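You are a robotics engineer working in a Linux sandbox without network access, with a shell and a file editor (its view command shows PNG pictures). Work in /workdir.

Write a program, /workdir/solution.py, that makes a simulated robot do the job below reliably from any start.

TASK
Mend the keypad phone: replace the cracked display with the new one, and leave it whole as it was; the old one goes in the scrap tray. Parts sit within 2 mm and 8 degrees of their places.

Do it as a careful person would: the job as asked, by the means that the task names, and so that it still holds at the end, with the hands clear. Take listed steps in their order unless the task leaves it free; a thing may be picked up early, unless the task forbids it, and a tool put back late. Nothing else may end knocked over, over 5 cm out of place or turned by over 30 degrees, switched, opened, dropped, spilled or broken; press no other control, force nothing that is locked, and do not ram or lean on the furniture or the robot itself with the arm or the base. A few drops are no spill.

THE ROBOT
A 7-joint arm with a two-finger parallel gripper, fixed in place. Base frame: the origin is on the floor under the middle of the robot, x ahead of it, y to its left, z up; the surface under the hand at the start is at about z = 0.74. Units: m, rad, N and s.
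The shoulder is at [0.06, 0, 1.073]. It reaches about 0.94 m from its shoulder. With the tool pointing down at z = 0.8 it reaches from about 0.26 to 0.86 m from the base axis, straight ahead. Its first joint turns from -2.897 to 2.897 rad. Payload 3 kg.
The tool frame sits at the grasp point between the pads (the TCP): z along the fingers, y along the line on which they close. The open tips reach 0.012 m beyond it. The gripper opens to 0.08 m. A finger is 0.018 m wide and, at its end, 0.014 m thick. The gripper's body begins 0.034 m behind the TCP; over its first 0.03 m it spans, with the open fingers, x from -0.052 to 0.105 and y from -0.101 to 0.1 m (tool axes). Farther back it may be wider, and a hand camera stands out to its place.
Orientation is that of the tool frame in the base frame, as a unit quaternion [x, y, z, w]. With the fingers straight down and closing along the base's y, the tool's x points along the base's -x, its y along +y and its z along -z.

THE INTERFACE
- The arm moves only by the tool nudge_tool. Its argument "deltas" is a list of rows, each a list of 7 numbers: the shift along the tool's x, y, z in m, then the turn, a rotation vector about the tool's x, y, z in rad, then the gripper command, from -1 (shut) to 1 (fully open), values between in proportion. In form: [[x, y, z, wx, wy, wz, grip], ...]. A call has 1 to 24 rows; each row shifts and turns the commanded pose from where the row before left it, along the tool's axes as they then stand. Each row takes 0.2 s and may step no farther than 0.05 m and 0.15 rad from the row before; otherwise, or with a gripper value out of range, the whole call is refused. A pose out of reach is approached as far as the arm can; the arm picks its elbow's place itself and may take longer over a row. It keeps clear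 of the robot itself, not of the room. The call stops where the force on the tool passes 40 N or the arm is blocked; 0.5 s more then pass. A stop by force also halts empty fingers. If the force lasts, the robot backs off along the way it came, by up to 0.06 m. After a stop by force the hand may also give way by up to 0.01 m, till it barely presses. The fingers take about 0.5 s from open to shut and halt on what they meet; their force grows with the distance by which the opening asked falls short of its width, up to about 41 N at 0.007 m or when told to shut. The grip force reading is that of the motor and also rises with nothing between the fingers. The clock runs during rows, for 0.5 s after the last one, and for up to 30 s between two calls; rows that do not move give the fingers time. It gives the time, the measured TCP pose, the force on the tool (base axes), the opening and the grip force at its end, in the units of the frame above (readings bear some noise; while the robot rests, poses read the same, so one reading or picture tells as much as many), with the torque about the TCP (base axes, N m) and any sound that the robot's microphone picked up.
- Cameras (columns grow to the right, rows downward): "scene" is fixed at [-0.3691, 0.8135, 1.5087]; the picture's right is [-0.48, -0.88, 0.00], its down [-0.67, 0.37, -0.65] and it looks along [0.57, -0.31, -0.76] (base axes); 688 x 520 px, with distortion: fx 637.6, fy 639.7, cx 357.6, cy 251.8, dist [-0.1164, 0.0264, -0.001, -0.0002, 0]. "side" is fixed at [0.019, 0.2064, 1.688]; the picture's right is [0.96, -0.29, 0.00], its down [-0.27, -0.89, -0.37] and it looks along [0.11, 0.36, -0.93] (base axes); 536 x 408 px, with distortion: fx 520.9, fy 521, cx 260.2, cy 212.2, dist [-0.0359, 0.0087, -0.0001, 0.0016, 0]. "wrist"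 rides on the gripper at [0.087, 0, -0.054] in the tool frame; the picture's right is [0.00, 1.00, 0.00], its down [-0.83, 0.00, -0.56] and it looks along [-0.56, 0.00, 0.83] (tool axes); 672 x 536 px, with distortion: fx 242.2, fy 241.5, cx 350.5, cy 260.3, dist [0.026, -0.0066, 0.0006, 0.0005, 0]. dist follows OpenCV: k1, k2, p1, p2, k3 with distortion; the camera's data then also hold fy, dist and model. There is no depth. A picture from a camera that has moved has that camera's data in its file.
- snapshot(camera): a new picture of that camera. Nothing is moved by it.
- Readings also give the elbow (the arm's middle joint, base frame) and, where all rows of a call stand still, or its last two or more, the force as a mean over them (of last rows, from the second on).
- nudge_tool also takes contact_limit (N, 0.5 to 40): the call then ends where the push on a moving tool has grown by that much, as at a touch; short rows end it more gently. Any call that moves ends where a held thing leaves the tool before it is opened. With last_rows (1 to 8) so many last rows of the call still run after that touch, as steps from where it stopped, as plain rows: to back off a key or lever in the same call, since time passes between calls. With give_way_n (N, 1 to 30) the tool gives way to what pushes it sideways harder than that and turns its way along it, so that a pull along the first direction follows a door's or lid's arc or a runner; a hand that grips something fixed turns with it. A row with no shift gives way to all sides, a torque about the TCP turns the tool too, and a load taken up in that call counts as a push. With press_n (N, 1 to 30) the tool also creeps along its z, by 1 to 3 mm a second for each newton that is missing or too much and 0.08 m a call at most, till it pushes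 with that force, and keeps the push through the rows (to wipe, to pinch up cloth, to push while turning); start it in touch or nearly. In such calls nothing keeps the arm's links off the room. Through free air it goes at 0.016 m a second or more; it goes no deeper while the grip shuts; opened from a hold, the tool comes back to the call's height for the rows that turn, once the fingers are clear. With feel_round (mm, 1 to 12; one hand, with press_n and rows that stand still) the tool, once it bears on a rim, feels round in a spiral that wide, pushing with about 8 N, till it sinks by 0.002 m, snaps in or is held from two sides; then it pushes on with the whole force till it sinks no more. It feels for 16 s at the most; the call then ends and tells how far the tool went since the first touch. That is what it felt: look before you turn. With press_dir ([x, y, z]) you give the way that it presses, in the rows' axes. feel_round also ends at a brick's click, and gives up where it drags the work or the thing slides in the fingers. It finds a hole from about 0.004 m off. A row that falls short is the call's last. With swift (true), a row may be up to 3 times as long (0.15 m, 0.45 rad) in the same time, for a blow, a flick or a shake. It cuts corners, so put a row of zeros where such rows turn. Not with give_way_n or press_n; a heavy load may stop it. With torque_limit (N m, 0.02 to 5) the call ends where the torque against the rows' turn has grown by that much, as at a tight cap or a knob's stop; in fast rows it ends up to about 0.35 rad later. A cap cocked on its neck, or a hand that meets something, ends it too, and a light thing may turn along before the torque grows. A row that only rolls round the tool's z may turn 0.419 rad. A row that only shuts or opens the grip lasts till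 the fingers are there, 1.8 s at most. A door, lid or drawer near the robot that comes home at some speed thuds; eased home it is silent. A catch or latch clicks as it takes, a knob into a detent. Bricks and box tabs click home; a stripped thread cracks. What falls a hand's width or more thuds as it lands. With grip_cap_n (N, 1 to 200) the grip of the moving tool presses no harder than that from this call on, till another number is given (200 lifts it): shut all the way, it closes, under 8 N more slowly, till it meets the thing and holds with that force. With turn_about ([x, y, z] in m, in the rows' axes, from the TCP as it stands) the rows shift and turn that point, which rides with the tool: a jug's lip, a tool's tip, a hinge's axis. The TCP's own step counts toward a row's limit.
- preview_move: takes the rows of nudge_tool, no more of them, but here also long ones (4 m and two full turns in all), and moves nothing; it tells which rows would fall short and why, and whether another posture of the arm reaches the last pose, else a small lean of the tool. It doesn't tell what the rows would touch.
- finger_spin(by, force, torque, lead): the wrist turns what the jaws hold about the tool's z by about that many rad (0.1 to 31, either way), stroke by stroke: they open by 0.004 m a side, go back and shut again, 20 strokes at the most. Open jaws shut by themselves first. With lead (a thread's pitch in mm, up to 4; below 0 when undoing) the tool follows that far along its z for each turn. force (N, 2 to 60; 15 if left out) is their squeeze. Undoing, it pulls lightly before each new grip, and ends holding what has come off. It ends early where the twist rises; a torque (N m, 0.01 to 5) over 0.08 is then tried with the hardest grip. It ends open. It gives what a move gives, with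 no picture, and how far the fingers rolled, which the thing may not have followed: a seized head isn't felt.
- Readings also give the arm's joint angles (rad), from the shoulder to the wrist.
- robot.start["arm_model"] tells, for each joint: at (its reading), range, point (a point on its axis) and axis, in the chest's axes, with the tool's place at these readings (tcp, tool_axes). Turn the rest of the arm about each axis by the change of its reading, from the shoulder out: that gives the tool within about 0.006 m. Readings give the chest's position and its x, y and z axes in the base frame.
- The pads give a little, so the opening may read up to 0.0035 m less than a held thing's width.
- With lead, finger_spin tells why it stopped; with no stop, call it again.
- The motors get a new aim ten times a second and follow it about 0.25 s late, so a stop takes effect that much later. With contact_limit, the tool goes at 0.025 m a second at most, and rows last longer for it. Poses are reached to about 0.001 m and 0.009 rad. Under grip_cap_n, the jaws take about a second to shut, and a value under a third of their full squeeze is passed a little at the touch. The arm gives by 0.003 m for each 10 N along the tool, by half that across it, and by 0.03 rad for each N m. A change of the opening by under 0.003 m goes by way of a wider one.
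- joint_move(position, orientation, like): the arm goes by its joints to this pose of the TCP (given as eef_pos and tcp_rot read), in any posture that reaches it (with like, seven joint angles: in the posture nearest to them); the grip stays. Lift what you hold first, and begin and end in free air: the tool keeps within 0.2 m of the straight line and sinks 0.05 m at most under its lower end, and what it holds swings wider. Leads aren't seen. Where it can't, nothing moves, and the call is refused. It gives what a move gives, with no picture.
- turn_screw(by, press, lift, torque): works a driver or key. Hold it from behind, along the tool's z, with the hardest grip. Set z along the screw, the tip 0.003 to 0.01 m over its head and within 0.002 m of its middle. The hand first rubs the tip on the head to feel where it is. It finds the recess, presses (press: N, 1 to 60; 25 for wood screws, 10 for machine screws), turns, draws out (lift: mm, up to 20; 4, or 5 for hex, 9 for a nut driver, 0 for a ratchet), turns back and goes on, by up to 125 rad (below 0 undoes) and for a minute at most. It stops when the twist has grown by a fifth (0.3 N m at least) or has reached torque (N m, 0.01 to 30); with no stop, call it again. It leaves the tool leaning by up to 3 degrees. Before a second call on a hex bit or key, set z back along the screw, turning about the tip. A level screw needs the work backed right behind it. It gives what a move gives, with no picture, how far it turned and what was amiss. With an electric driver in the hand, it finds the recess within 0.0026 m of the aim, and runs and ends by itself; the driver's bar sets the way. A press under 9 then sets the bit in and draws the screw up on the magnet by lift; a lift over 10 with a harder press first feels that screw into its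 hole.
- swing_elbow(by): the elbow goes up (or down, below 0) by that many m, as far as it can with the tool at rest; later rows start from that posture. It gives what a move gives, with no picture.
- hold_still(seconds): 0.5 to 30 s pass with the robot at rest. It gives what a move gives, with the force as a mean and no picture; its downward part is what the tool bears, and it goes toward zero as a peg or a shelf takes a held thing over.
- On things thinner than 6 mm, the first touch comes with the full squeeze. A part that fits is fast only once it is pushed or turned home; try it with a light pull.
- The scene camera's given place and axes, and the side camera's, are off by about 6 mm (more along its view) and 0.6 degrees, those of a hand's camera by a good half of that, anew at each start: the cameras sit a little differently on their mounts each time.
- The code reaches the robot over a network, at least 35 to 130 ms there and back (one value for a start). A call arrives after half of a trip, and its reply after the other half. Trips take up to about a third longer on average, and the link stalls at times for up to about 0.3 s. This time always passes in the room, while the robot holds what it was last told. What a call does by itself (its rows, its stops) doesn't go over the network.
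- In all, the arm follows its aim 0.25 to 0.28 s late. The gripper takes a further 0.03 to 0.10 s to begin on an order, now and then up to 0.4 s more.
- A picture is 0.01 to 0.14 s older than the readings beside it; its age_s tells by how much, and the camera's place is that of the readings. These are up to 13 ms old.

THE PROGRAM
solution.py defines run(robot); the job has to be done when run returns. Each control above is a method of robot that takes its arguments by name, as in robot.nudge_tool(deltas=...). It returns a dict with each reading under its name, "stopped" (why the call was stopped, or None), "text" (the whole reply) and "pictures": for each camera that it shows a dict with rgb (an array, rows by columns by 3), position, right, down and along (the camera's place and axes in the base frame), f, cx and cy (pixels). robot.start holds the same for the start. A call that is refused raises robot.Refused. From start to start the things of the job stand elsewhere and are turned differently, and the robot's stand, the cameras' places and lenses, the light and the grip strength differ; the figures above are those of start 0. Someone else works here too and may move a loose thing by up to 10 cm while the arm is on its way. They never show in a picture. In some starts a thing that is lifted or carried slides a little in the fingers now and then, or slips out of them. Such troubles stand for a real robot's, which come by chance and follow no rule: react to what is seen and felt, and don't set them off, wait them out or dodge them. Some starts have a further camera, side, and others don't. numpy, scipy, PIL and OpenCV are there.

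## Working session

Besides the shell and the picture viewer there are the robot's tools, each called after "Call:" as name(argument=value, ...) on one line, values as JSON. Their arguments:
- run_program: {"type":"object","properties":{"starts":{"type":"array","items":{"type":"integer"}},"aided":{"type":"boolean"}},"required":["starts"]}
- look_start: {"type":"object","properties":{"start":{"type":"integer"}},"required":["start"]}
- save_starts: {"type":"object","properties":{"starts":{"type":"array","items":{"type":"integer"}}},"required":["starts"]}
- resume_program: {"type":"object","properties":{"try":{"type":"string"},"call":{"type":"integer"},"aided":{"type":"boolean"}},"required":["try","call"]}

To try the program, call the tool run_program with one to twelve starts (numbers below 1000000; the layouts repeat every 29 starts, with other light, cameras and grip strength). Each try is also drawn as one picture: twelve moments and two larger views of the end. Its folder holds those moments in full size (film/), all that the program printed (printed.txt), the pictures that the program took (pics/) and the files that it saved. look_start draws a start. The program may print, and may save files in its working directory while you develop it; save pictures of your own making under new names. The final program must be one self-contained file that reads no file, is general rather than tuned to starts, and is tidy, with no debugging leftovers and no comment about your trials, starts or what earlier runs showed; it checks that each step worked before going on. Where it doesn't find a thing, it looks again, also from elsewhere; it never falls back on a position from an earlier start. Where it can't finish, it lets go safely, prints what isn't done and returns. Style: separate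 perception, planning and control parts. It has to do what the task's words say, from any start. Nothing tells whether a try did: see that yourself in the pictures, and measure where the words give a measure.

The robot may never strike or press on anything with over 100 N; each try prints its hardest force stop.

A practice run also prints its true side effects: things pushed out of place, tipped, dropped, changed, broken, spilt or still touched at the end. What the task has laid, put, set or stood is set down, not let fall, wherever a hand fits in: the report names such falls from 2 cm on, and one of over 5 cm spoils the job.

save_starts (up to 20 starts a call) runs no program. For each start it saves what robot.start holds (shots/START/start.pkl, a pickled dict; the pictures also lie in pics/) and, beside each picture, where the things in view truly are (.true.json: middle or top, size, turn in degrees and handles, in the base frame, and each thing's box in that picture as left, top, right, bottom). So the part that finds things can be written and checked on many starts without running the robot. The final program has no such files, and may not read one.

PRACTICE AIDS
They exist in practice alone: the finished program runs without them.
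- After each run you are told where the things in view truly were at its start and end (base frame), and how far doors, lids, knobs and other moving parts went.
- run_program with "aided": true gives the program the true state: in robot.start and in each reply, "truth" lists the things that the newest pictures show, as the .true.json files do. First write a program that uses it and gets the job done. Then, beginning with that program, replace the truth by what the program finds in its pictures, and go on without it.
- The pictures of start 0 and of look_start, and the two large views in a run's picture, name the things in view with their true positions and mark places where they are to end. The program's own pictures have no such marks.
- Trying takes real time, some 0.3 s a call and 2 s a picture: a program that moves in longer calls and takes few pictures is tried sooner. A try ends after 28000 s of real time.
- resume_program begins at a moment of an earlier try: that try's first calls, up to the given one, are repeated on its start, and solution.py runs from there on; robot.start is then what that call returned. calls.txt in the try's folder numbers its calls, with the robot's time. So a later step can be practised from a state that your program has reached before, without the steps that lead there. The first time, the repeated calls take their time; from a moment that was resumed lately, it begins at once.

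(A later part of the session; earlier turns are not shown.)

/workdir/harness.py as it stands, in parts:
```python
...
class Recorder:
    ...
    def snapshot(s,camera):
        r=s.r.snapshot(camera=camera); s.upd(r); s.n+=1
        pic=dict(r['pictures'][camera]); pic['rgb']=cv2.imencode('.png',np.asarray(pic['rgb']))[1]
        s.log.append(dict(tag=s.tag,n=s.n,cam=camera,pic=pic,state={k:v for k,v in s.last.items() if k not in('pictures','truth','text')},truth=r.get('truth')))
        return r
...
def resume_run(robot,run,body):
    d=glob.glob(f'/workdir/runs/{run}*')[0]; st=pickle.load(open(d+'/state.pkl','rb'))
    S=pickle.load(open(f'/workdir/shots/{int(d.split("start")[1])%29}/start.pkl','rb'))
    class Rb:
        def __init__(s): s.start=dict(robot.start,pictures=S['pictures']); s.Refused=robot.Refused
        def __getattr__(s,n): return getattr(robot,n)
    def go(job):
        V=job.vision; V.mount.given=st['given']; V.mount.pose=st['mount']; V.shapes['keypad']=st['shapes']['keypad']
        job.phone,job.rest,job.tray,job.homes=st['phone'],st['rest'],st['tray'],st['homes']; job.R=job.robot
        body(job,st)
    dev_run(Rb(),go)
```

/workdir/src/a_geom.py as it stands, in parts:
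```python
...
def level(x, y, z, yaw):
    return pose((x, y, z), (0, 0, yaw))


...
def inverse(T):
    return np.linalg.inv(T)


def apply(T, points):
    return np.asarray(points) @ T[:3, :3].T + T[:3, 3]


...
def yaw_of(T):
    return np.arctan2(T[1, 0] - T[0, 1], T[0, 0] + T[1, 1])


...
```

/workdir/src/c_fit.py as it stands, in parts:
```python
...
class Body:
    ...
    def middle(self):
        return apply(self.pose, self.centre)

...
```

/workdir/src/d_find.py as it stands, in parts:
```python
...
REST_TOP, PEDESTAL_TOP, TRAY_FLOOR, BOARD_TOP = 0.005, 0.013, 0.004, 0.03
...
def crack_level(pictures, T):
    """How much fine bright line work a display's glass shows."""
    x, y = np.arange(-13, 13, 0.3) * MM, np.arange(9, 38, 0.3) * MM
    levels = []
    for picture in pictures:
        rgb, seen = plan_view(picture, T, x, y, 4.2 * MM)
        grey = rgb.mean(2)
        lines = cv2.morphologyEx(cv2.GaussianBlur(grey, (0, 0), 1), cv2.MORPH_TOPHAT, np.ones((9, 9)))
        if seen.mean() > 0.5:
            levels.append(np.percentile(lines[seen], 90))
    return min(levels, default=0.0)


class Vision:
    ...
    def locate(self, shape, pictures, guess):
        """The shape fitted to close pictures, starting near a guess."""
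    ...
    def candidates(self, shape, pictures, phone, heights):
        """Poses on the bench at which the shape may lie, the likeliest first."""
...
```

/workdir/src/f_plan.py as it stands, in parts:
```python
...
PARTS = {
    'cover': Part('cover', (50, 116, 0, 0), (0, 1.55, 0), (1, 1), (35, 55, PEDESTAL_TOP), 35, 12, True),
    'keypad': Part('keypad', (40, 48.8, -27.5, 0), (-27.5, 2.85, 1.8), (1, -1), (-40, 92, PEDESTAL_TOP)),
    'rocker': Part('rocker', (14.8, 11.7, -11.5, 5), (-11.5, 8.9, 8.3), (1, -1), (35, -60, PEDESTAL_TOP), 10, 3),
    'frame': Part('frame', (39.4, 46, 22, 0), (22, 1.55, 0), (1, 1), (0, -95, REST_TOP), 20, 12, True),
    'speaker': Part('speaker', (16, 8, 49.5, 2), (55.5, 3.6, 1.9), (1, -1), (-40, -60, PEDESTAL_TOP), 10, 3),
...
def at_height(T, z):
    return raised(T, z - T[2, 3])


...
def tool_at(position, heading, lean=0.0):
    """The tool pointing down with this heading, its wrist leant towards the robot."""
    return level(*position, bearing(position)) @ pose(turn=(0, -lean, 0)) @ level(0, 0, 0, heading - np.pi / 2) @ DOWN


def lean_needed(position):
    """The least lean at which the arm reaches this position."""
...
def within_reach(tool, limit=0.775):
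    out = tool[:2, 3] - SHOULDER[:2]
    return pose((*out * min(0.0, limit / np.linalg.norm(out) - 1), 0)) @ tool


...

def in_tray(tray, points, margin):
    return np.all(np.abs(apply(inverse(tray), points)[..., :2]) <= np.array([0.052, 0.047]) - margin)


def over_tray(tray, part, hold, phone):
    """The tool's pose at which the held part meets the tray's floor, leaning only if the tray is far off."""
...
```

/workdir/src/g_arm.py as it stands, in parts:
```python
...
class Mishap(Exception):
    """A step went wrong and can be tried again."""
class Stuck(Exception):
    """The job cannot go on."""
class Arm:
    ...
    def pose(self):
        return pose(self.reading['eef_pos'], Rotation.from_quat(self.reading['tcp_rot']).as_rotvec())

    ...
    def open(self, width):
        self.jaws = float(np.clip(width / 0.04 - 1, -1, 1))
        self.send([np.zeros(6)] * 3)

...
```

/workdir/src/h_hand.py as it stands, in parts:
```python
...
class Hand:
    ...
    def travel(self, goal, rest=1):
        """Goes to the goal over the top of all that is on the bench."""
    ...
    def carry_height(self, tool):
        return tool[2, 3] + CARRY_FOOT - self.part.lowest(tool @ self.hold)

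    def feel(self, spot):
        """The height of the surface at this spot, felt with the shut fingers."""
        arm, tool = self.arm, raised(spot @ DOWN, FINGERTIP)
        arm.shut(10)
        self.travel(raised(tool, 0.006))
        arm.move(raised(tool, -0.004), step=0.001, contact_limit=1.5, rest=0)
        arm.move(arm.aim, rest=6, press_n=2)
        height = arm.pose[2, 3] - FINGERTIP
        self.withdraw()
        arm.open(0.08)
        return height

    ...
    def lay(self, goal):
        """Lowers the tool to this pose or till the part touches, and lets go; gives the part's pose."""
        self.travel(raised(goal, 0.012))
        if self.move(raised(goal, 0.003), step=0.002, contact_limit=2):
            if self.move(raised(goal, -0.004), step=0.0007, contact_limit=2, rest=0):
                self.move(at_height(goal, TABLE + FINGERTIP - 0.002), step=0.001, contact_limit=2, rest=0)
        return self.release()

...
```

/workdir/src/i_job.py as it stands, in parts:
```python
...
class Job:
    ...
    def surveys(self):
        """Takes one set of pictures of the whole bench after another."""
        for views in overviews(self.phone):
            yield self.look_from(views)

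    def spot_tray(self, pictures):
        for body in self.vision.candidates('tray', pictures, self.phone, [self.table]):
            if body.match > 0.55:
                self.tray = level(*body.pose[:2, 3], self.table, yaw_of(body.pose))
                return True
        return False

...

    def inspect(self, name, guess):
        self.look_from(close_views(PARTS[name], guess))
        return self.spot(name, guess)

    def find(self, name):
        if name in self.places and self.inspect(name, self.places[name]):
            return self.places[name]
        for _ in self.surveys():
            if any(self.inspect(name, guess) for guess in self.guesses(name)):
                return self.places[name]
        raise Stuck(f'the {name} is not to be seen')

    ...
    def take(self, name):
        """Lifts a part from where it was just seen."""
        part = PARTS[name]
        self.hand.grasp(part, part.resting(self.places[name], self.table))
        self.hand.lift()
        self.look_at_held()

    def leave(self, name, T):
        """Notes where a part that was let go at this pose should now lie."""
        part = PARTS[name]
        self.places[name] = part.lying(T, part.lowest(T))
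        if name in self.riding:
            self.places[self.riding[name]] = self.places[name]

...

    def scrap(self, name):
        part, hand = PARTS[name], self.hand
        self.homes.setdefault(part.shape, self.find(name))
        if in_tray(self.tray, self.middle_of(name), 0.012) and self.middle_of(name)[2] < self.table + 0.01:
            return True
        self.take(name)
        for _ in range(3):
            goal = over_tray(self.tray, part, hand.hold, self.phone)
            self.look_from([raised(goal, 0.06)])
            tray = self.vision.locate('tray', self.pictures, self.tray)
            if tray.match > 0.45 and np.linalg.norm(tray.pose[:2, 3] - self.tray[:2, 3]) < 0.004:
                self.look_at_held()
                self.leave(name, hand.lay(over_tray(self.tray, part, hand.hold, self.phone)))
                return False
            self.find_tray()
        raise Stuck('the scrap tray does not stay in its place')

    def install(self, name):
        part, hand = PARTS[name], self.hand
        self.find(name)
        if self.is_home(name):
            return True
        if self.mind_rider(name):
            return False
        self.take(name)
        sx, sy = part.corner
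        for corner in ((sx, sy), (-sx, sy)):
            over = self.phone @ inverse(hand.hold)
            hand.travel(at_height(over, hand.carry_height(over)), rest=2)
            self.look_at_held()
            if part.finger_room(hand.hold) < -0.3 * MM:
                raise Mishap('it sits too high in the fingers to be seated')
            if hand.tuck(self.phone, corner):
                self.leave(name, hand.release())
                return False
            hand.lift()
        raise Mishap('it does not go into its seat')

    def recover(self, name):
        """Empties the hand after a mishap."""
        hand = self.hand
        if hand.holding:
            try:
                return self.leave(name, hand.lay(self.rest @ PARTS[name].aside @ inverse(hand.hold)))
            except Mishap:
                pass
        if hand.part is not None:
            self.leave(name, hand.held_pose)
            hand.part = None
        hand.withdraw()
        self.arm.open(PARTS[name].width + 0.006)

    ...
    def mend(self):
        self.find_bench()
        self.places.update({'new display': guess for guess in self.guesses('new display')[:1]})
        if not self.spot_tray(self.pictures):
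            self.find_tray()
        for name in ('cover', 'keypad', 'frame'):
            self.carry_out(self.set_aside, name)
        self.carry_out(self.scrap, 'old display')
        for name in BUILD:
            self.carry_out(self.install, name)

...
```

```bash
cd /workdir && sed -i "s#d=glob.glob(f'/workdir/runs/{run}\*')\[0\]#d=f'/workdir/runs/{run}'#" dv.py harness.py && grep -n "runs/" dv.py harness.py | cut -c1-150 && python - <<'E'
def sub(path,old,new,count=1):
    s=open(path).read()
    assert s.count(old)>=1,(path,old)
    open(path,'w').write(s.replace(old,new,count))
J='src/i_job.py'
sub('src/d_find.py','return min(levels, default=0.0)','return max(levels, default=0.0)')
s=open(J).read()
a=s.index('    def spot_tray('); b=s.index('    def inspect(')
s=s[:a]+'''    def spot_tray(self):
        """Tells whether the pictures of the whole bench show the tray, and notes where."""
        for body in self.vision.candidates('tray', self.pictures, self.phone, [self.table]):
            if body.match > 0.5:
                self.tray = level(*body.pose[:2, 3], self.table, yaw_of(body.pose))
                return True
        return False

    def tray_is_below(self):
        """Looks from over the tray; tells whether it still stands there."""
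        body = self.vision.locate('tray', [self.snapshot()], self.tray)
        return body.match > 0.45 and np.linalg.norm(body.pose[:2, 3] - self.tray[:2, 3]) < 0.008

    def find_tray(self):
        if self.tray is not None:
            self.hand.travel(tray_view(self.tray), rest=2)
            if self.tray_is_below():
                return
        if not any(self.spot_tray() for _ in self.surveys()):
            raise Stuck('the scrap tray is not to be seen')

    def middle_of(self, name):
        return apply(self.places[name], PARTS[name].middle)

    def guesses(self, name):
        """Where the pictures of the whole bench show the part; places that other parts have come last."""
        part = PARTS[name]
        heights = self.table + np.array([0.003, PEDESTAL_TOP, BOARD_TOP]) - part.middle[2]
        others = [self.middle_of(other) for other in self.places if other != name]
        poses = [body.pose for body in self.vision.candidates(part.shape, self.pictures, self.phone, heights)][:4]
        return sorted(poses, key=lambda T: any(np.linalg.norm(apply(T, part.middle) - p) < 0.008 for p in others))

    def spot(self, name, guess):
        """Tells whether the close pictures just taken show the part near this pose, and notes where."""
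        shape = PARTS[name].shape
        body = self.vision.locate(shape, self.pictures, guess)
        if body.match < 0.65 or body.seen < 0.3:
            return False
        if shape == 'display' and (crack_level(self.pictures, body.pose) > 7.5) != (name == 'old display'):
            return False
        self.places[name] = body.pose
        return True

'''+s[b:]
a=s.index('    def scrap('); b=s.index('    def install(')
s=s[:a]+'''    def scrap(self, name):
        part, hand = PARTS[name], self.hand
        self.find_tray()
        self.homes.setdefault(part.shape, self.find(name))
        if in_tray(self.tray, self.middle_of(name), 0.012) and self.middle_of(name)[2] < self.table + 0.01:
            return True
        self.take(name)
        hand.hover(over_tray(self.tray, part, hand.hold, self.phone))
        if not self.tray_is_below():
            raise Mishap('the scrap tray has left its place')
        self.leave(name, hand.lay(over_tray(self.tray, part, hand.hold, self.phone)))
        return False

'''+s[b:]
open(J,'w').write(s)
sub(J,'''            over = self.phone @ inverse(hand.hold)
            hand.travel(at_height(over, hand.carry_height(over)), rest=2)
''','''            hand.hover(self.phone @ inverse(hand.hold))
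''')
sub(J,'''        if hand.part is not None:
            self.leave(name, hand.held_pose)
            hand.part = None
''','''        hand.part = None
''')
sub(J,'''        if not self.spot_tray(self.pictures):
            self.find_tray()
''','''        self.spot_tray()
''')
sub('src/h_hand.py','''    def feel(self, spot):''','''    def hover(self, tool):
        """Carries the part to over where the tool would have this pose."""
        self.travel(at_height(tool, self.carry_height(tool)), rest=2)

    def feel(self, spot):''')
sub('src/f_plan.py','''def in_tray(''','''def tray_view(tray):
    position = apply(tray, (0, 0, 0.11))
    return within_reach(tool_at(position, np.pi if lean_needed(position) > 0 else 0.0, lean_needed(position)))


def in_tray(''')
E
grep -n "def within_reach" -A4 src/f_plan.py
```

```text
dv.py:5:    d=f'/workdir/runs/{run}'; s=int(d.split('start')[1])
harness.py:78:    d=f'/workdir/runs/{run}'; st=pickle.load(open(d+'/state.pkl','rb'))
102:def within_reach(tool, limit=0.775):
103-    out = tool[:2, 3] - SHOULDER[:2]
104-    return pose((*out * min(0.0, limit / np.linalg.norm(out) - 1), 0)) @ tool
105-
106-
```

```bash
cd /workdir && python - <<'E'
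s=open('src/f_plan.py').read()
a=s.index('def tray_view'); b=s.index('def in_tray')
s=s[:a]+'''def tray_view(tray):
    return within_reach(tool_at(apply(tray, (0, 0, 0.11)), 0.0))


'''+s[b:]
open('src/f_plan.py','w').write(s)
E
python -c "import harness"
```

```text
(no output)
```

Call:
run_program(starts=[2,25,28,4,6,7,8,9,10,11,12,13], aided=true)

```text
start 2: the program ran to its end; ended at 570 s after 368 calls; force stops 0; side effects: none; picture: runs/021_start2/film.png
truly, at the start (base frame, m): new display middle [0.457, 0.488, 0.755], turned -6.0 degrees; keypad middle [0.27, 0.522, 0.774], turned 0.0 degrees; menu rocker middle [0.27, 0.538, 0.777], turned 0.0 degrees; display frame middle [0.27, 0.574, 0.773], turned 0.0 degrees; front cover middle [0.27, 0.55, 0.774], turned 0.0 degrees; cracked display middle [0.27, 0.571, 0.772], turned 0.0 degrees; scrap top [0.425, 0.605, 0.744], turned 0.0 degrees; work rest middle [0.115, 0.535, 0.75], turned 0.0 degrees; display rest middle [0.457, 0.488, 0.746], turned -9.0 degrees; thumb nut middle [-0.043, 0.479, 0.752], turned 180.0 degrees; scrap tray middle [0.425, 0.605, 0.751], turned 0.0 degrees; thumb nut middle [-0.043, 0.532, 0.752], turned 180.0 degrees
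truly, at the end (base frame, m): new display middle [0.27, 0.571, 0.772], turned 0.0 degrees; keypad middle [0.27, 0.522, 0.774], turned 0.0 degrees; menu rocker middle [0.27, 0.538, 0.777], turned 0.0 degrees; display frame middle [0.27, 0.574, 0.773], turned 0.0 degrees; front cover middle [0.27, 0.55, 0.774], turned 0.0 degrees; cracked display middle [0.426, 0.605, 0.746], turned 0.0 degrees; scrap top [0.425, 0.605, 0.744], turned 0.0 degrees; work rest middle [0.115, 0.535, 0.75], turned 0.0 degrees; display rest middle [0.457, 0.488, 0.746], turned -9.0 degrees; scrap tray middle [0.425, 0.605, 0.751], turned 0.0 degrees; thumb nut middle [-0.043, 0.479, 0.752], turned 180.0 degrees; thumb nut middle [-0.043, 0.532, 0.752], turned 180.0 degrees; keypad phone leaflet middle [0.306, 0.792, 0.873], turned 2.0 degrees; thumb nut middle [-0.043, 0.584, 0.752], turned 180.0 degrees; thumb nut middle [-0.043, 0.637, 0.752], turned 180.0 degrees; nylon washer middle [-0.088, 0.497, 0.755], turned 0.0 degrees
phone [ 0.12 -0.08  0.46  0.24 -0.22  0.37] m 1.00 s 1.00  
      truth ear speaker ([0.27, 0.599, 0.774], 0.0, 0, [0.772, 0.776])
== install keypad #297 t=462.6 pic 60
   locate keypad vs guess [ 0.2  -0.1  -0.21  0.05 -0.12  0.05] m 0.96 s 1.00 [ 75.51 626.29 761.55] 
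      truth keypad ([0.075, 0.628, 0.757], 0.0, 0, [0.753, 0.761])
   locate rocker vs guess [-0.13 -0.19 -0.15  1.36  0.24  0.33] m 1.00 s 1.00 [ 75.38 643.13 762.87] 
      truth menu rocker ([0.075, 0.643, 0.76], 0.0, 0, [0.758, 0.763])
   grasp #308 miss [ 0.57  0.13  0.05  0.   -0.16 -0.03] [ 75.4 626.9 768.1] F [-0.09, 0.12, -0.02] op 0.039 18.0   t 480.1
   held keypad vs prior [ 0.09  0.16  0.24  0.02  0.03 -0.03] m 0.86 op 0.039 room 0.75
   held keypad vs prior [-0.02 -0.31  0.19 -0.15  0.06  0.04] m 0.90 op 0.039 room 0.52
      slide [ 0.36 -0.11  1.65  1.74  1.96 -0.  ] F [-0.91 -0.55  2.67]
      slide [ 0.44 -0.81  0.53  0.2   0.09  0.08] F [-0.15  0.07  1.73]
      slide [ 0.6  -0.45  0.33  0.04  0.26  0.08] F [-0.68 -1.15  5.77]
   tuck (1, -1) True #320
== install keypad #323 t=504.5 pic 64
   locate keypad vs phone [ 0.37 -0.18  0.34  0.04  0.22  0.14] m 0.95 s 1.00  
      truth keypad ([0.271, 0.522, 0.774], 0.0, 0, [0.77, 0.778])
== install rocker #327 t=509.5 pic 66
   locate rocker vs phone [ 0.32 -0.48  0.26  1.41 -0.16 -0.01] m 1.00 s 1.00  
      truth menu rocker ([0.27, 0.538, 0.777], 0.0, 0, [0.775, 0.78])
== install cover #331 t=515.5 pic 68
   locate cover vs guess [-0.31  0.05 -0.31  0.08  0.08  0.01] m 0.94 s 1.00 [150.47 589.15 760.83] 
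      truth front cover ([0.151, 0.59, 0.757], 0.0, 0, [0.753, 0.761])
   grasp #347 miss [-0.83 -0.62 -0.15  0.16 -0.   -0.08] [151.1 590.  767. ] F [-0.03, 0.12, 0.18] op 0.0493 35.4   t 538.3
   held cover vs prior [ 0.06  0.27 -0.12  0.24 -0.18 -0.19] m 0.93 op 0.0493 room 1.70
   held cover vs prior [-0.01  0.    0.03 -0.01  0.25  0.03] m 0.92 op 0.0493 room 1.72
      slide [-0.05  0.2   5.13 -0.75  1.85 -0.1 ] F [0.48 2.34 2.23]
      slide [-0.46 -0.24  3.51  0.31 -0.17 -0.18] F [2.16 5.81 2.2 ]
      #359 10 {'press_n': 12} [270.2 550.3 786.4] F [-1.05, -0.22, 11.6] op 0.0493 35.1  snap t 557.5
      slide [-0.01  0.14  2.31  0.23  0.07 -0.1 ] F [-1.05 -0.22 11.6 ]
   tuck (1, 1) True #359
== install cover #362 t=562.4 pic 72
   locate cover vs phone [ 0.18  0.16  0.17  0.29 -0.03 -0.04] m 0.90 s 0.99  
      truth front cover ([0.27, 0.55, 0.774], 0.0, 0, [0.77, 0.778])
MENDED
calls 368 pics 74 sim 570.3 real 687

start 25: the program ran to its end; ended at 480 s after 320 calls; force stops 0; side effects: none; picture: runs/021_start25/film.png
truly, at the start (base frame, m): new display middle [0.674, 0.192, 0.755], turned -8.0 degrees; keypad middle [0.631, 0.32, 0.774], turned -45.0 degrees; menu rocker middle [0.642, 0.331, 0.777], turned -45.0 degrees; display frame middle [0.668, 0.357, 0.773], turned -45.0 degrees; front cover middle [0.651, 0.339, 0.774], turned -45.0 degrees; cracked display middle [0.665, 0.354, 0.772], turned -45.0 degrees; scrap top [0.799, 0.269, 0.744], turned -45.0 degrees; nylon washer middle [0.313, 0.508, 0.755], turned -45.0 degrees; thumb nut middle [0.379, 0.51, 0.752], turned 135.0 degrees; corner block middle [0.267, 0.552, 0.753], turned -45.0 degrees; nylon washer middle [0.36, 0.555, 0.755], turned -45.0 degrees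; thumb nut middle [0.416, 0.548, 0.752], turned 135.0 degrees; corner block middle [0.316, 0.597, 0.753], turned 45.0 degrees; fittings board middle [0.375, 0.587, 0.746], turned -45.0 degrees; nylon washer middle [0.407, 0.602, 0.755], turned -45.0 degrees; work rest middle [0.53, 0.438, 0.75], turned -45.0 degrees
truly, at the end (base frame, m): new display middle [0.666, 0.354, 0.772], turned -45.0 degrees; keypad middle [0.631, 0.32, 0.774], turned -45.0 degrees; menu rocker middle [0.643, 0.331, 0.777], turned -44.0 degrees; display frame middle [0.668, 0.357, 0.773], turned -45.0 degrees; front cover middle [0.651, 0.339, 0.774], turned -45.0 degrees; cracked display middle [0.799, 0.27, 0.746], turned -45.0 degrees; scrap top [0.799, 0.269, 0.744], turned -45.0 degrees; work rest middle [0.53, 0.438, 0.75], turned -45.0 degrees; display rest middle [0.674, 0.192, 0.746], turned -11.0 degrees; scrap tray middle [0.799, 0.269, 0.751], turned -45.0 degrees; thumb nut middle [0.379, 0.51, 0.752], turned 135.0 degrees; keypad phone leaflet middle [0.801, 0.524, 0.873], turned -47.0 degrees; thumb nut middle [0.416, 0.548, 0.752], turned 135.0 degrees; thumb nut middle [0.454, 0.585, 0.752], turned 135.0 degrees; thumb nut middle [0.491, 0.622, 0.752], turned 135.0 degrees; nylon washer middle [0.36, 0.555, 0.755], turned -45.0 degrees
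 0.54 -0.06 -0.32  0.66] m 1.00 s 1.00  
      truth ear speaker ([0.685, 0.374, 0.774], -44.0, 0, [0.772, 0.776])
== install keypad #245 t=368.4 pic 52
   locate keypad vs guess [ 0.15  0.06  0.21  0.03  0.12 -0.01] m 0.95 s 1.00 [566.04 532.76 761.5 ] 
      truth keypad ([0.567, 0.534, 0.757], -45.0, 0, [0.753, 0.761])
   locate rocker vs guess [ 0.24  0.19 -0.24  1.75 -0.08  0.85] m 1.00 s 1.00 [578.35 544.75 762.79] 
      truth menu rocker ([0.579, 0.545, 0.76], -44.0, 0, [0.758, 0.763])
   grasp #260 miss [-0.58 -0.13  0.35 -0.04  0.11 -0.02] [567.4 533.9 767.8] F [0.03, -0.08, -0.04] op 0.0393 19.7   t 389.9
   held keypad vs prior [-0.31  0.04  0.13  0.19 -0.03  0.08] m 0.87 op 0.0393 room 0.54
   held keypad vs prior [ 0.01 -0.18  0.11 -0.11 -0.08 -0.07] m 0.90 op 0.0393 room 0.42
      slide [ 0.39 -0.41  1.83  2.14  1.89 -0.02] F [-1.68  1.74  2.79]
      slide [ 0.33 -0.69  0.53  0.21  0.21  0.08] F [-0.6   3.26  2.17]
      slide [ 0.32 -0.05  0.43  0.22 -0.05 -0.02] F [-2.19 -0.46  5.81]
   tuck (1, -1) True #273
== install keypad #276 t=415.6 pic 56
   locate keypad vs phone [ 0.39  0.04  0.42 -0.15 -0.1   0.05] m 0.93 s 1.00  
      truth keypad ([0.631, 0.32, 0.774], -45.0, 0, [0.77, 0.778])
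== install rocker #280 t=420.5 pic 58
   locate rocker vs phone [ 0.5   0.2  -0.    0.96 -0.23  0.66] m 1.00 s 1.00  
      truth menu rocker ([0.643, 0.331, 0.777], -44.0, 0, [0.775, 0.78])
== install cover #284 t=426.3 pic 60
   locate cover vs guess [ 0.03  0.13 -0.24  0.13 -0.18  0.01] m 0.94 s 1.00 [593.01 452.92 760.7 ] 
      truth front cover ([0.594, 0.453, 0.757], -45.0, 0, [0.753, 0.761])
   grasp #296 miss [-0.46 -0.09 -0.05  0.04 -0.11  0.02] [593.4 453.2 766.9] F [-0.16, 0.21, -0.27] op 0.0498 19.5   t 444.8
   held cover vs prior [-0.33  0.54 -0.08  0.21  0.2  -0.08] m 0.85 op 0.0498 room 1.56
   held cover vs prior [-0.02 -0.01 -0.11 -0.07 -0.31  0.03] m 0.90 op 0.0498 room 1.72
      slide [-0.17 -0.11  2.03 -0.89  1.92  0.06] F [3.71 2.02 1.72]
      #310 9 {'press_n': 2.5} [650.4 339.4 784. ] F [5.43, 3.83, 2.1] op 0.0497 20.0  snap t 465.4
      slide [-0.31  0.5  -0.09  0.13 -0.11  0.01] F [5.43 3.83 2.1 ]
      slide [-0.33  0.51 -0.09  0.18 -0.    0.01] F [ 0.02  1.33 12.28]
   tuck (1, 1) True #311
== install cover #314 t=472.1 pic 64
   locate cover vs phone [-0.07  0.29  0.31  0.12 -0.17 -0.01] m 0.89 s 0.99  
      truth front cover ([0.651, 0.339, 0.774], -45.0, 0, [0.77, 0.778])
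MENDED
calls 320 pics 66 sim 479.6 real 588

start 28: the program ran to its end; ended at 480 s after 315 calls; force stops 0; side effects: none; picture: runs/021_start28/film.png
truly, at the start (base frame, m): new display middle [0.614, 0.251, 0.755], turned -41.0 degrees; keypad middle [0.56, 0.391, 0.774], turned -45.0 degrees; menu rocker middle [0.571, 0.402, 0.777], turned -45.0 degrees; display frame middle [0.597, 0.428, 0.773], turned -45.0 degrees; front cover middle [0.58, 0.41, 0.774], turned -45.0 degrees; cracked display middle [0.595, 0.425, 0.772], turned -45.0 degrees; scrap top [0.728, 0.339, 0.744], turned -45.0 degrees; work rest middle [0.46, 0.509, 0.75], turned -45.0 degrees; thumb nut middle [0.308, 0.581, 0.752], turned 135.0 degrees; nylon washer middle [0.243, 0.579, 0.755], turned -45.0 degrees; display rest middle [0.614, 0.251, 0.746], turned -44.0 degrees; thumb nut middle [0.345, 0.618, 0.752], turned 135.0 degrees; nylon washer middle [0.289, 0.626, 0.755], turned -45.0 degrees; thumb nut middle [0.383, 0.656, 0.752], turned 135.0 degrees; corner block middle [0.197, 0.623, 0.753], turned -45.0 degrees; fittings board middle [0.304, 0.658, 0.746], turned -45.0 degrees
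truly, at the end (base frame, m): new display middle [0.594, 0.425, 0.772], turned -45.0 degrees; keypad middle [0.561, 0.391, 0.774], turned -45.0 degrees; menu rocker middle [0.572, 0.402, 0.777], turned -45.0 degrees; display frame middle [0.597, 0.428, 0.773], turned -45.0 degrees; front cover middle [0.58, 0.41, 0.774], turned -45.0 degrees; cracked display middle [0.729, 0.34, 0.746], turned -45.0 degrees; scrap top [0.728, 0.339, 0.744], turned -45.0 degrees; work rest middle [0.46, 0.509, 0.75], turned -45.0 degrees; display rest middle [0.614, 0.251, 0.746], turned -44.0 degrees; scrap tray middle [0.728, 0.339, 0.751], turned -45.0 degrees; thumb nut middle [0.308, 0.581, 0.752], turned 135.0 degrees; thumb nut middle [0.345, 0.618, 0.752], turned 135.0 degrees; keypad phone leaflet middle [0.713, 0.619, 0.873], turned -44.0 degrees; thumb nut middle [0.383, 0.656, 0.752], turned 135.0 degrees; thumb nut middle [0.42, 0.693, 0.752], turned 135.0 degrees; nylon washer middle [0.289, 0.626, 0.755], turned -45.0 degrees
8  0.31  2.38  0.14 -0.19] m 1.00 s 1.00  
      truth ear speaker ([0.615, 0.445, 0.774], -45.0, 0, [0.772, 0.776])
== install keypad #242 t=370.1 pic 52
   locate keypad vs guess [-0.01 -0.13  0.01 -0.04 -0.31 -0.08] m 0.93 s 1.00 [496.26 601.   761.73] 
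      truth keypad ([0.497, 0.602, 0.757], -45.0, 0, [0.753, 0.761])
   locate rocker vs guess [-0.07 -0.36 -0.14  1.84  0.47  0.14] m 0.96 s 1.00 [508.06 612.71 763.13] 
      truth menu rocker ([0.508, 0.613, 0.76], -45.0, 0, [0.758, 0.763])
   grasp #260 miss [-0.66 -0.35  0.25  0.11  0.04 -0.02] [497.9 602.  767.8] F [0.02, 0.05, 0.19] op 0.0392 19.0   t 393.9
   held keypad vs prior [ 0.03 -0.38  0.54 -0.03  0.72  0.08] m 0.68 op 0.0392 room 0.00
   held keypad vs prior [ 0.02 -0.21  0.14 -0.06  0.13  0.07] m 0.71 op 0.0392 room -0.19
      slide [ 0.21 -0.56  2.35  2.04  2.08 -0.  ] F [-0.22  0.01  1.9 ]
      slide [ 0.28 -1.22  1.49 -0.03  0.08 -0.06] F [-0.33  0.15  2.8 ]
      slide [ 0.41 -0.76  0.38  0.12  0.15 -0.06] F [-1.46 -0.45  5.97]
   tuck (1, -1) True #272
== install keypad #275 t=420.7 pic 56
   locate keypad vs phone [ 0.34 -0.02  0.61 -0.02  0.04  0.13] m 0.91 s 1.00  
      truth keypad ([0.561, 0.391, 0.774], -45.0, 0, [0.77, 0.778])
== install rocker #279 t=425.5 pic 58
   locate rocker vs phone [ 0.32 -0.27  0.25  1.39 -0.03 -0.14] m 0.99 s 1.00  
      truth menu rocker ([0.572, 0.402, 0.777], -45.0, 0, [0.775, 0.78])
== install cover #283 t=431.3 pic 60
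   locate cover vs guess [ 0.07 -0.25  0.19 -0.17 -0.01 -0.  ] m 0.91 s 1.00 [524.47 524.79 760.68] 
      truth front cover ([0.524, 0.525, 0.757], -45.0, 0, [0.753, 0.761])
   grasp #294 miss [ 0.31  0.04  0.45 -0.06 -0.15 -0.06] [524.2 524.6 766.3] F [-0.16, 0.08, -0.07] op 0.0497 33.2   t 448.3
   held cover vs prior [ 0.02  0.31 -0.39  0.24 -0.03  0.21] m 0.85 op 0.0497 room 1.44
   held cover vs prior [ 0.05  0.11 -0.12 -0.07 -0.27 -0.08] m 0.86 op 0.0497 room 1.46
      slide [-0.31  0.04  1.09 -0.76  1.95  0.22] F [3.17 1.68 2.14]
      #305 9 {'press_n': 2.5} [579.6 409.6 783.5] F [5.82, 3.0, 1.86] op 0.0497 32.9  snap t 465.4
      slide [-0.04  0.48 -0.31  0.16 -0.04  0.18] F [5.82 3.   1.86]
      slide [-0.04  0.48 -0.31  0.16 -0.04  0.18] F [ 1.23 -0.4  12.29]
   tuck (1, 1) True #306
== install cover #309 t=472.4 pic 64
   locate cover vs phone [-0.02  0.07  0.03  0.15 -0.02  0.06] m 0.88 s 0.99  
      truth front cover ([0.58, 0.41, 0.774], -45.0, 0, [0.77, 0.778])
MENDED
calls 315 pics 66 sim 479.9 real 606

start 4: the program ran to its end; ended at 773 s after 490 calls; force stops 0; side effects: none; picture: runs/021_start4/film.png
truly, at the start (base frame, m): new display middle [0.69, 0.336, 0.755], turned 24.0 degrees; keypad middle [0.57, 0.422, 0.774], turned 0.0 degrees; menu rocker middle [0.57, 0.438, 0.777], turned 0.0 degrees; display frame middle [0.57, 0.474, 0.773], turned 0.0 degrees; front cover middle [0.57, 0.45, 0.774], turned 0.0 degrees; cracked display middle [0.57, 0.471, 0.772], turned 0.0 degrees; scrap top [0.694, 0.488, 0.744], turned 114.0 degrees
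truly, at the end (base frame, m): new display middle [0.57, 0.471, 0.772], turned 0.0 degrees; ear speaker middle [0.57, 0.499, 0.774], turned 0.0 degrees; keypad middle [0.571, 0.422, 0.774], turned 0.0 degrees; menu rocker middle [0.571, 0.437, 0.777], turned 0.0 degrees; display frame middle [0.57, 0.474, 0.773], turned 0.0 degrees; front cover middle [0.45, 0.491, 0.757], turned 0.0 degrees; cracked display middle [0.685, 0.483, 0.746], turned 128.0 degrees; scrap top [0.694, 0.488, 0.744], turned 114.0 degrees; work rest middle [0.415, 0.435, 0.75], turned 0.0 degrees; display rest middle [0.69, 0.336, 0.746], turned 21.0 degrees; scrap tray middle [0.694, 0.488, 0.751], turned 114.0 degrees; thumb nut middle [0.257, 0.379, 0.752], turned 180.0 degrees; keypad phone leaflet middle [0.539, 0.689, 0.873], turned -3.0 degrees; thumb nut middle [0.257, 0.431, 0.752], turned 180.0 degrees; thumb nut middle [0.257, 0.484, 0.752], turned 180.0 degrees; thumb nut middle [0.257, 0.537, 0.752], turned 180.0 degrees
5 -0.41 -0.16] m 0.99 s 1.00  
      truth menu rocker ([0.571, 0.438, 0.777], 0.0, 0, [0.775, 0.78])
   grasp #416 miss [ 0.17  0.17  0.15 -0.16 -0.    0.27] [570.4 421.4 785.1] F [-0.04, 0.02, -0.19] op 0.0391 14.8   t 662.7
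   held keypad vs prior [-0.15 -0.16  0.3   0.15 -0.05  0.27] m 0.85 op 0.0391 room 0.56
   held keypad vs prior [-0.03 -0.29  0.2  -0.17 -0.    0.03] m 0.86 op 0.0391 room 0.38
      slide [ 0.23 -1.02  1.51  1.77  1.73  0.12] F [-3.11 -0.01  2.56]
      slide [ 0.28 -0.68  0.5  -0.02 -0.05  0.12] F [-3.27 -0.43  2.13]
      slide [ 0.08 -0.18  0.5  -0.02 -0.05  0.12] F [-2.65 -1.59  5.85]
   tuck (1, -1) True #428
== install keypad #431 t=685.6 pic 78
   locate keypad vs phone [ 0.53  0.23  0.13  0.17 -0.39  0.05] m 0.88 s 1.00  
      truth keypad ([0.57, 0.423, 0.774], 0.0, 0, [0.77, 0.778])
   locate rocker vs phone [ 0.12  0.43  0.01  0.72 -0.08 -0.1 ] m 0.92 s 1.00  
      truth menu rocker ([0.57, 0.438, 0.777], 0.0, 0, [0.775, 0.78])
   grasp #443 miss [ 0.22  0.27  0.45  0.16  0.   -0.09] [570.5 422.  784.8] F [-0.12, -0.04, -0.13] op 0.0392 15.2   t 703.9
   held keypad vs prior [-0.17 -0.41  0.4  -0.06  0.23  0.02] m 0.87 op 0.0392 room 0.11
   held keypad vs prior [-0.   -0.29  0.19 -0.17 -0.06 -0.02] m 0.85 op 0.0392 room -0.08
      slide [ 0.12 -0.33  2.8   1.96  2.03 -0.09] F [-1.76 -0.07  2.6 ]
      slide [ 0.28 -1.41  1.29 -0.39  0.17 -0.01] F [-3.14  0.02  2.23]
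      slide [ 0.2  -0.39  0.49 -0.31  0.09 -0.01] F [-2.21 -1.46  5.69]
   tuck (1, -1) True #455
== install keypad #458 t=726.9 pic 82
   locate keypad vs phone [ 0.48  0.24  0.12  0.07 -0.29  0.06] m 0.89 s 1.00  
      truth keypad ([0.571, 0.423, 0.774], 0.0, 0, [0.77, 0.778])
   locate rocker vs phone [ 0.86 -0.32  0.03 -0.38 -0.67  0.5 ] m 0.92 s 1.00  
      truth menu rocker ([0.571, 0.438, 0.777], 1.0, 0, [0.775, 0.78])
   grasp #473 miss [-0.47  0.13 -0.05 -0.08  0.24  0.24] [570.6 422.7 785.3] F [0.07, -0.01, 0.16] op 0.039 17.6   t 747.5
   held keypad vs prior [-0.12  0.03  0.16  0.36 -0.04  0.02] m 0.85 op 0.039 room 0.87
   held keypad vs prior [-0.01 -0.13  0.11 -0.03 -0.02 -0.01] m 0.84 op 0.039 room 0.76
      slide [ 0.2   0.25  2.37  1.87  1.96 -0.01] F [-2.23  1.45  2.61]
      slide [ 0.14 -0.72  1.07 -0.32  0.26  0.15] F [-3.05  0.21  2.06]
      slide [ 0.29 -0.48 -0.33 -0.16  0.1   0.15] F [-4.55 -1.33  5.7 ]
   tuck (1, -1) True #485
NOT DONE Stuck('the keypad cannot be brought to its place')
calls 490 pics 86 sim 773.3 real 833

start 6: the program ran to its end; ended at 450 s after 288 calls; force stops 0; side effects: none; picture: runs/021_start6/film.png
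truly, at the start (base frame, m): new display middle [0.666, 0.347, 0.755], turned 26.0 degrees; keypad middle [0.57, 0.422, 0.774], turned 0.0 degrees; menu rocker middle [0.57, 0.438, 0.777], turned 0.0 degrees; display frame middle [0.57, 0.475, 0.773], turned 0.0 degrees; front cover middle [0.57, 0.45, 0.774], turned 0.0 degrees; cracked display middle [0.57, 0.471, 0.772], turned 0.0 degrees; scrap top [0.725, 0.505, 0.744], turned 0.0 degrees; display rest middle [0.666, 0.347, 0.746], turned 23.0 degrees; nylon washer middle [0.212, 0.331, 0.755], turned 0.0 degrees; thumb nut middle [0.257, 0.379, 0.752], turned 180.0 degrees; work rest middle [0.415, 0.435, 0.75], turned 0.0 degrees
truly, at the end (base frame, m): new display middle [0.57, 0.471, 0.772], turned 0.0 degrees; keypad middle [0.57, 0.423, 0.774], turned 0.0 degrees; menu rocker middle [0.57, 0.438, 0.777], turned 0.0 degrees; display frame middle [0.57, 0.475, 0.773], turned 0.0 degrees; front cover middle [0.57, 0.45, 0.774], turned 0.0 degrees; cracked display middle [0.718, 0.499, 0.746], turned 127.0 degrees; scrap top [0.725, 0.505, 0.744], turned 0.0 degrees; work rest middle [0.415, 0.435, 0.75], turned 0.0 degrees; display rest middle [0.666, 0.347, 0.746], turned 23.0 degrees; scrap tray middle [0.725, 0.505, 0.751], turned 0.0 degrees; thumb nut middle [0.257, 0.379, 0.752], turned 180.0 degrees; thumb nut middle [0.257, 0.432, 0.752], turned 180.0 degrees; keypad phone leaflet middle [0.556, 0.693, 0.873], turned -1.0 degrees; thumb nut middle [0.257, 0.484, 0.752], turned 180.0 degrees; thumb nut middle [0.257, 0.537, 0.752], turned 180.0 degrees; nylon washer middle [0.212, 0.397, 0.755], turned 0.0 degrees
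peaker vs phone [-0.07 -0.21  0.31  0.16 -0.11  0.24] m 1.00 s 1.00  
      truth ear speaker ([0.57, 0.499, 0.774], 0.0, 0, [0.772, 0.776])
== install keypad #210 t=338.9 pic 48
   locate keypad vs guess [ 0.04 -0.18 -0.29  0.02 -0.11  0.01] m 0.94 s 1.00 [374.91 526.44 761.54] 
      truth keypad ([0.375, 0.528, 0.757], 0.0, 0, [0.753, 0.761])
   locate rocker vs guess [ 0.04  0.1  -0.2   1.98  0.03  0.07] m 1.00 s 1.00 [374.98 543.52 762.82] 
      truth menu rocker ([0.375, 0.544, 0.76], 0.0, 0, [0.758, 0.763])
   grasp #226 miss [0.52 0.05 0.35 0.16 0.32 0.38] [374.9 527.1 767.8] F [-0.06, 0.1, -0.03] op 0.039 21.8   t 360.3
   held keypad vs prior [-0.16  0.18  0.44  0.5   0.27  0.29] m 0.88 op 0.039 room 0.10
   held keypad vs prior [ 0.   -0.35  0.22 -0.19 -0.06 -0.  ] m 0.92 op 0.039 room -0.08
      slide [ 0.25 -1.07  1.69  1.7   1.58  0.13] F [-1.1   1.54  2.77]
      slide [ 0.51 -1.11  0.67 -0.09  0.13  0.21] F [-3.94  0.05  2.43]
      slide [ 0.45 -0.71  0.47 -0.09 -0.04  0.21] F [-2.64 -1.95  5.98]
   tuck (1, -1) True #239
== install keypad #242 t=386.1 pic 52
   locate keypad vs phone [ 0.35  0.33  0.08  0.14 -0.    0.01] m 0.95 s 1.00  
      truth keypad ([0.57, 0.423, 0.774], 0.0, 0, [0.77, 0.778])
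== install rocker #246 t=390.9 pic 54
   locate rocker vs phone [ 0.02  0.28 -0.09  0.62  0.12  0.05] m 1.00 s 1.00  
      truth menu rocker ([0.57, 0.438, 0.777], 0.0, 0, [0.775, 0.78])
== install cover #250 t=396.7 pic 56
   locate cover vs guess [ 0.14  0.08 -0.16 -0.07 -0.17  0.01] m 0.93 s 1.00 [449.83 490.1  760.67] 
      truth front cover ([0.45, 0.491, 0.757], 0.0, 0, [0.753, 0.761])
   grasp #263 miss [ 0.01 -0.25 -0.25  0.24 -0.08 -0.02] [450.1 490.1 767.1] F [0.16, 0.03, 0.1] op 0.0496 33.0   t 415.5
   held cover vs prior [-0.12  0.22  0.18  0.22 -0.32  0.01] m 0.88 op 0.0496 room 1.44
   held cover vs prior [-0.    0.11  0.    0.09  0.31  0.06] m 0.91 op 0.0496 room 1.56
      slide [-0.47  0.15  1.8  -0.65  1.93 -0.09] F [1.5  2.55 1.89]
      slide [-0.49 -0.05  0.99  0.16 -0.01 -0.09] F [2.4  3.49 2.36]
      #279 9 {'press_n': 12} [570.1 449.6 784.1] F [-4.07, -1.41, 11.9] op 0.0495 33.2  snap t 438.4
      slide [ 0.01  0.49  0.19  0.32 -0.01 -0.09] F [-4.07 -1.41 11.9 ]
   tuck (1, 1) True #279
== install cover #282 t=442.6 pic 60
   locate cover vs phone [-0.08  0.14  0.24  0.34 -0.12 -0.05] m 0.88 s 0.99  
      truth front cover ([0.57, 0.45, 0.774], 0.0, 0, [0.77, 0.778])
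MENDED
calls 288 pics 62 sim 450.1 real 568

start 7: the program ran to its end; ended at 504 s after 329 calls; force stops 0; side effects: none; picture: runs/021_start7/film.png
truly, at the start (base frame, m): new display middle [0.664, 0.336, 0.755], turned -5.0 degrees; keypad middle [0.52, 0.422, 0.774], turned 0.0 degrees; menu rocker middle [0.52, 0.438, 0.777], turned 0.0 degrees; display frame middle [0.52, 0.475, 0.773], turned 0.0 degrees; front cover middle [0.52, 0.45, 0.774], turned 0.0 degrees; cracked display middle [0.52, 0.471, 0.772], turned 0.0 degrees; scrap top [0.675, 0.505, 0.744], turned 0.0 degrees; thumb nut middle [0.207, 0.484, 0.752], turned 180.0 degrees; thumb nut middle [0.207, 0.537, 0.752], turned 180.0 degrees; thumb nut middle [0.207, 0.432, 0.752], turned 180.0 degrees; nylon washer middle [0.162, 0.463, 0.755], turned 0.0 degrees; nylon washer middle [0.162, 0.529, 0.755], turned 0.0 degrees; thumb nut middle [0.207, 0.379, 0.752], turned 180.0 degrees; nylon washer middle [0.162, 0.397, 0.755], turned 0.0 degrees; work rest middle [0.365, 0.435, 0.75], turned 0.0 degrees; fittings board middle [0.15, 0.43, 0.746], turned 0.0 degrees
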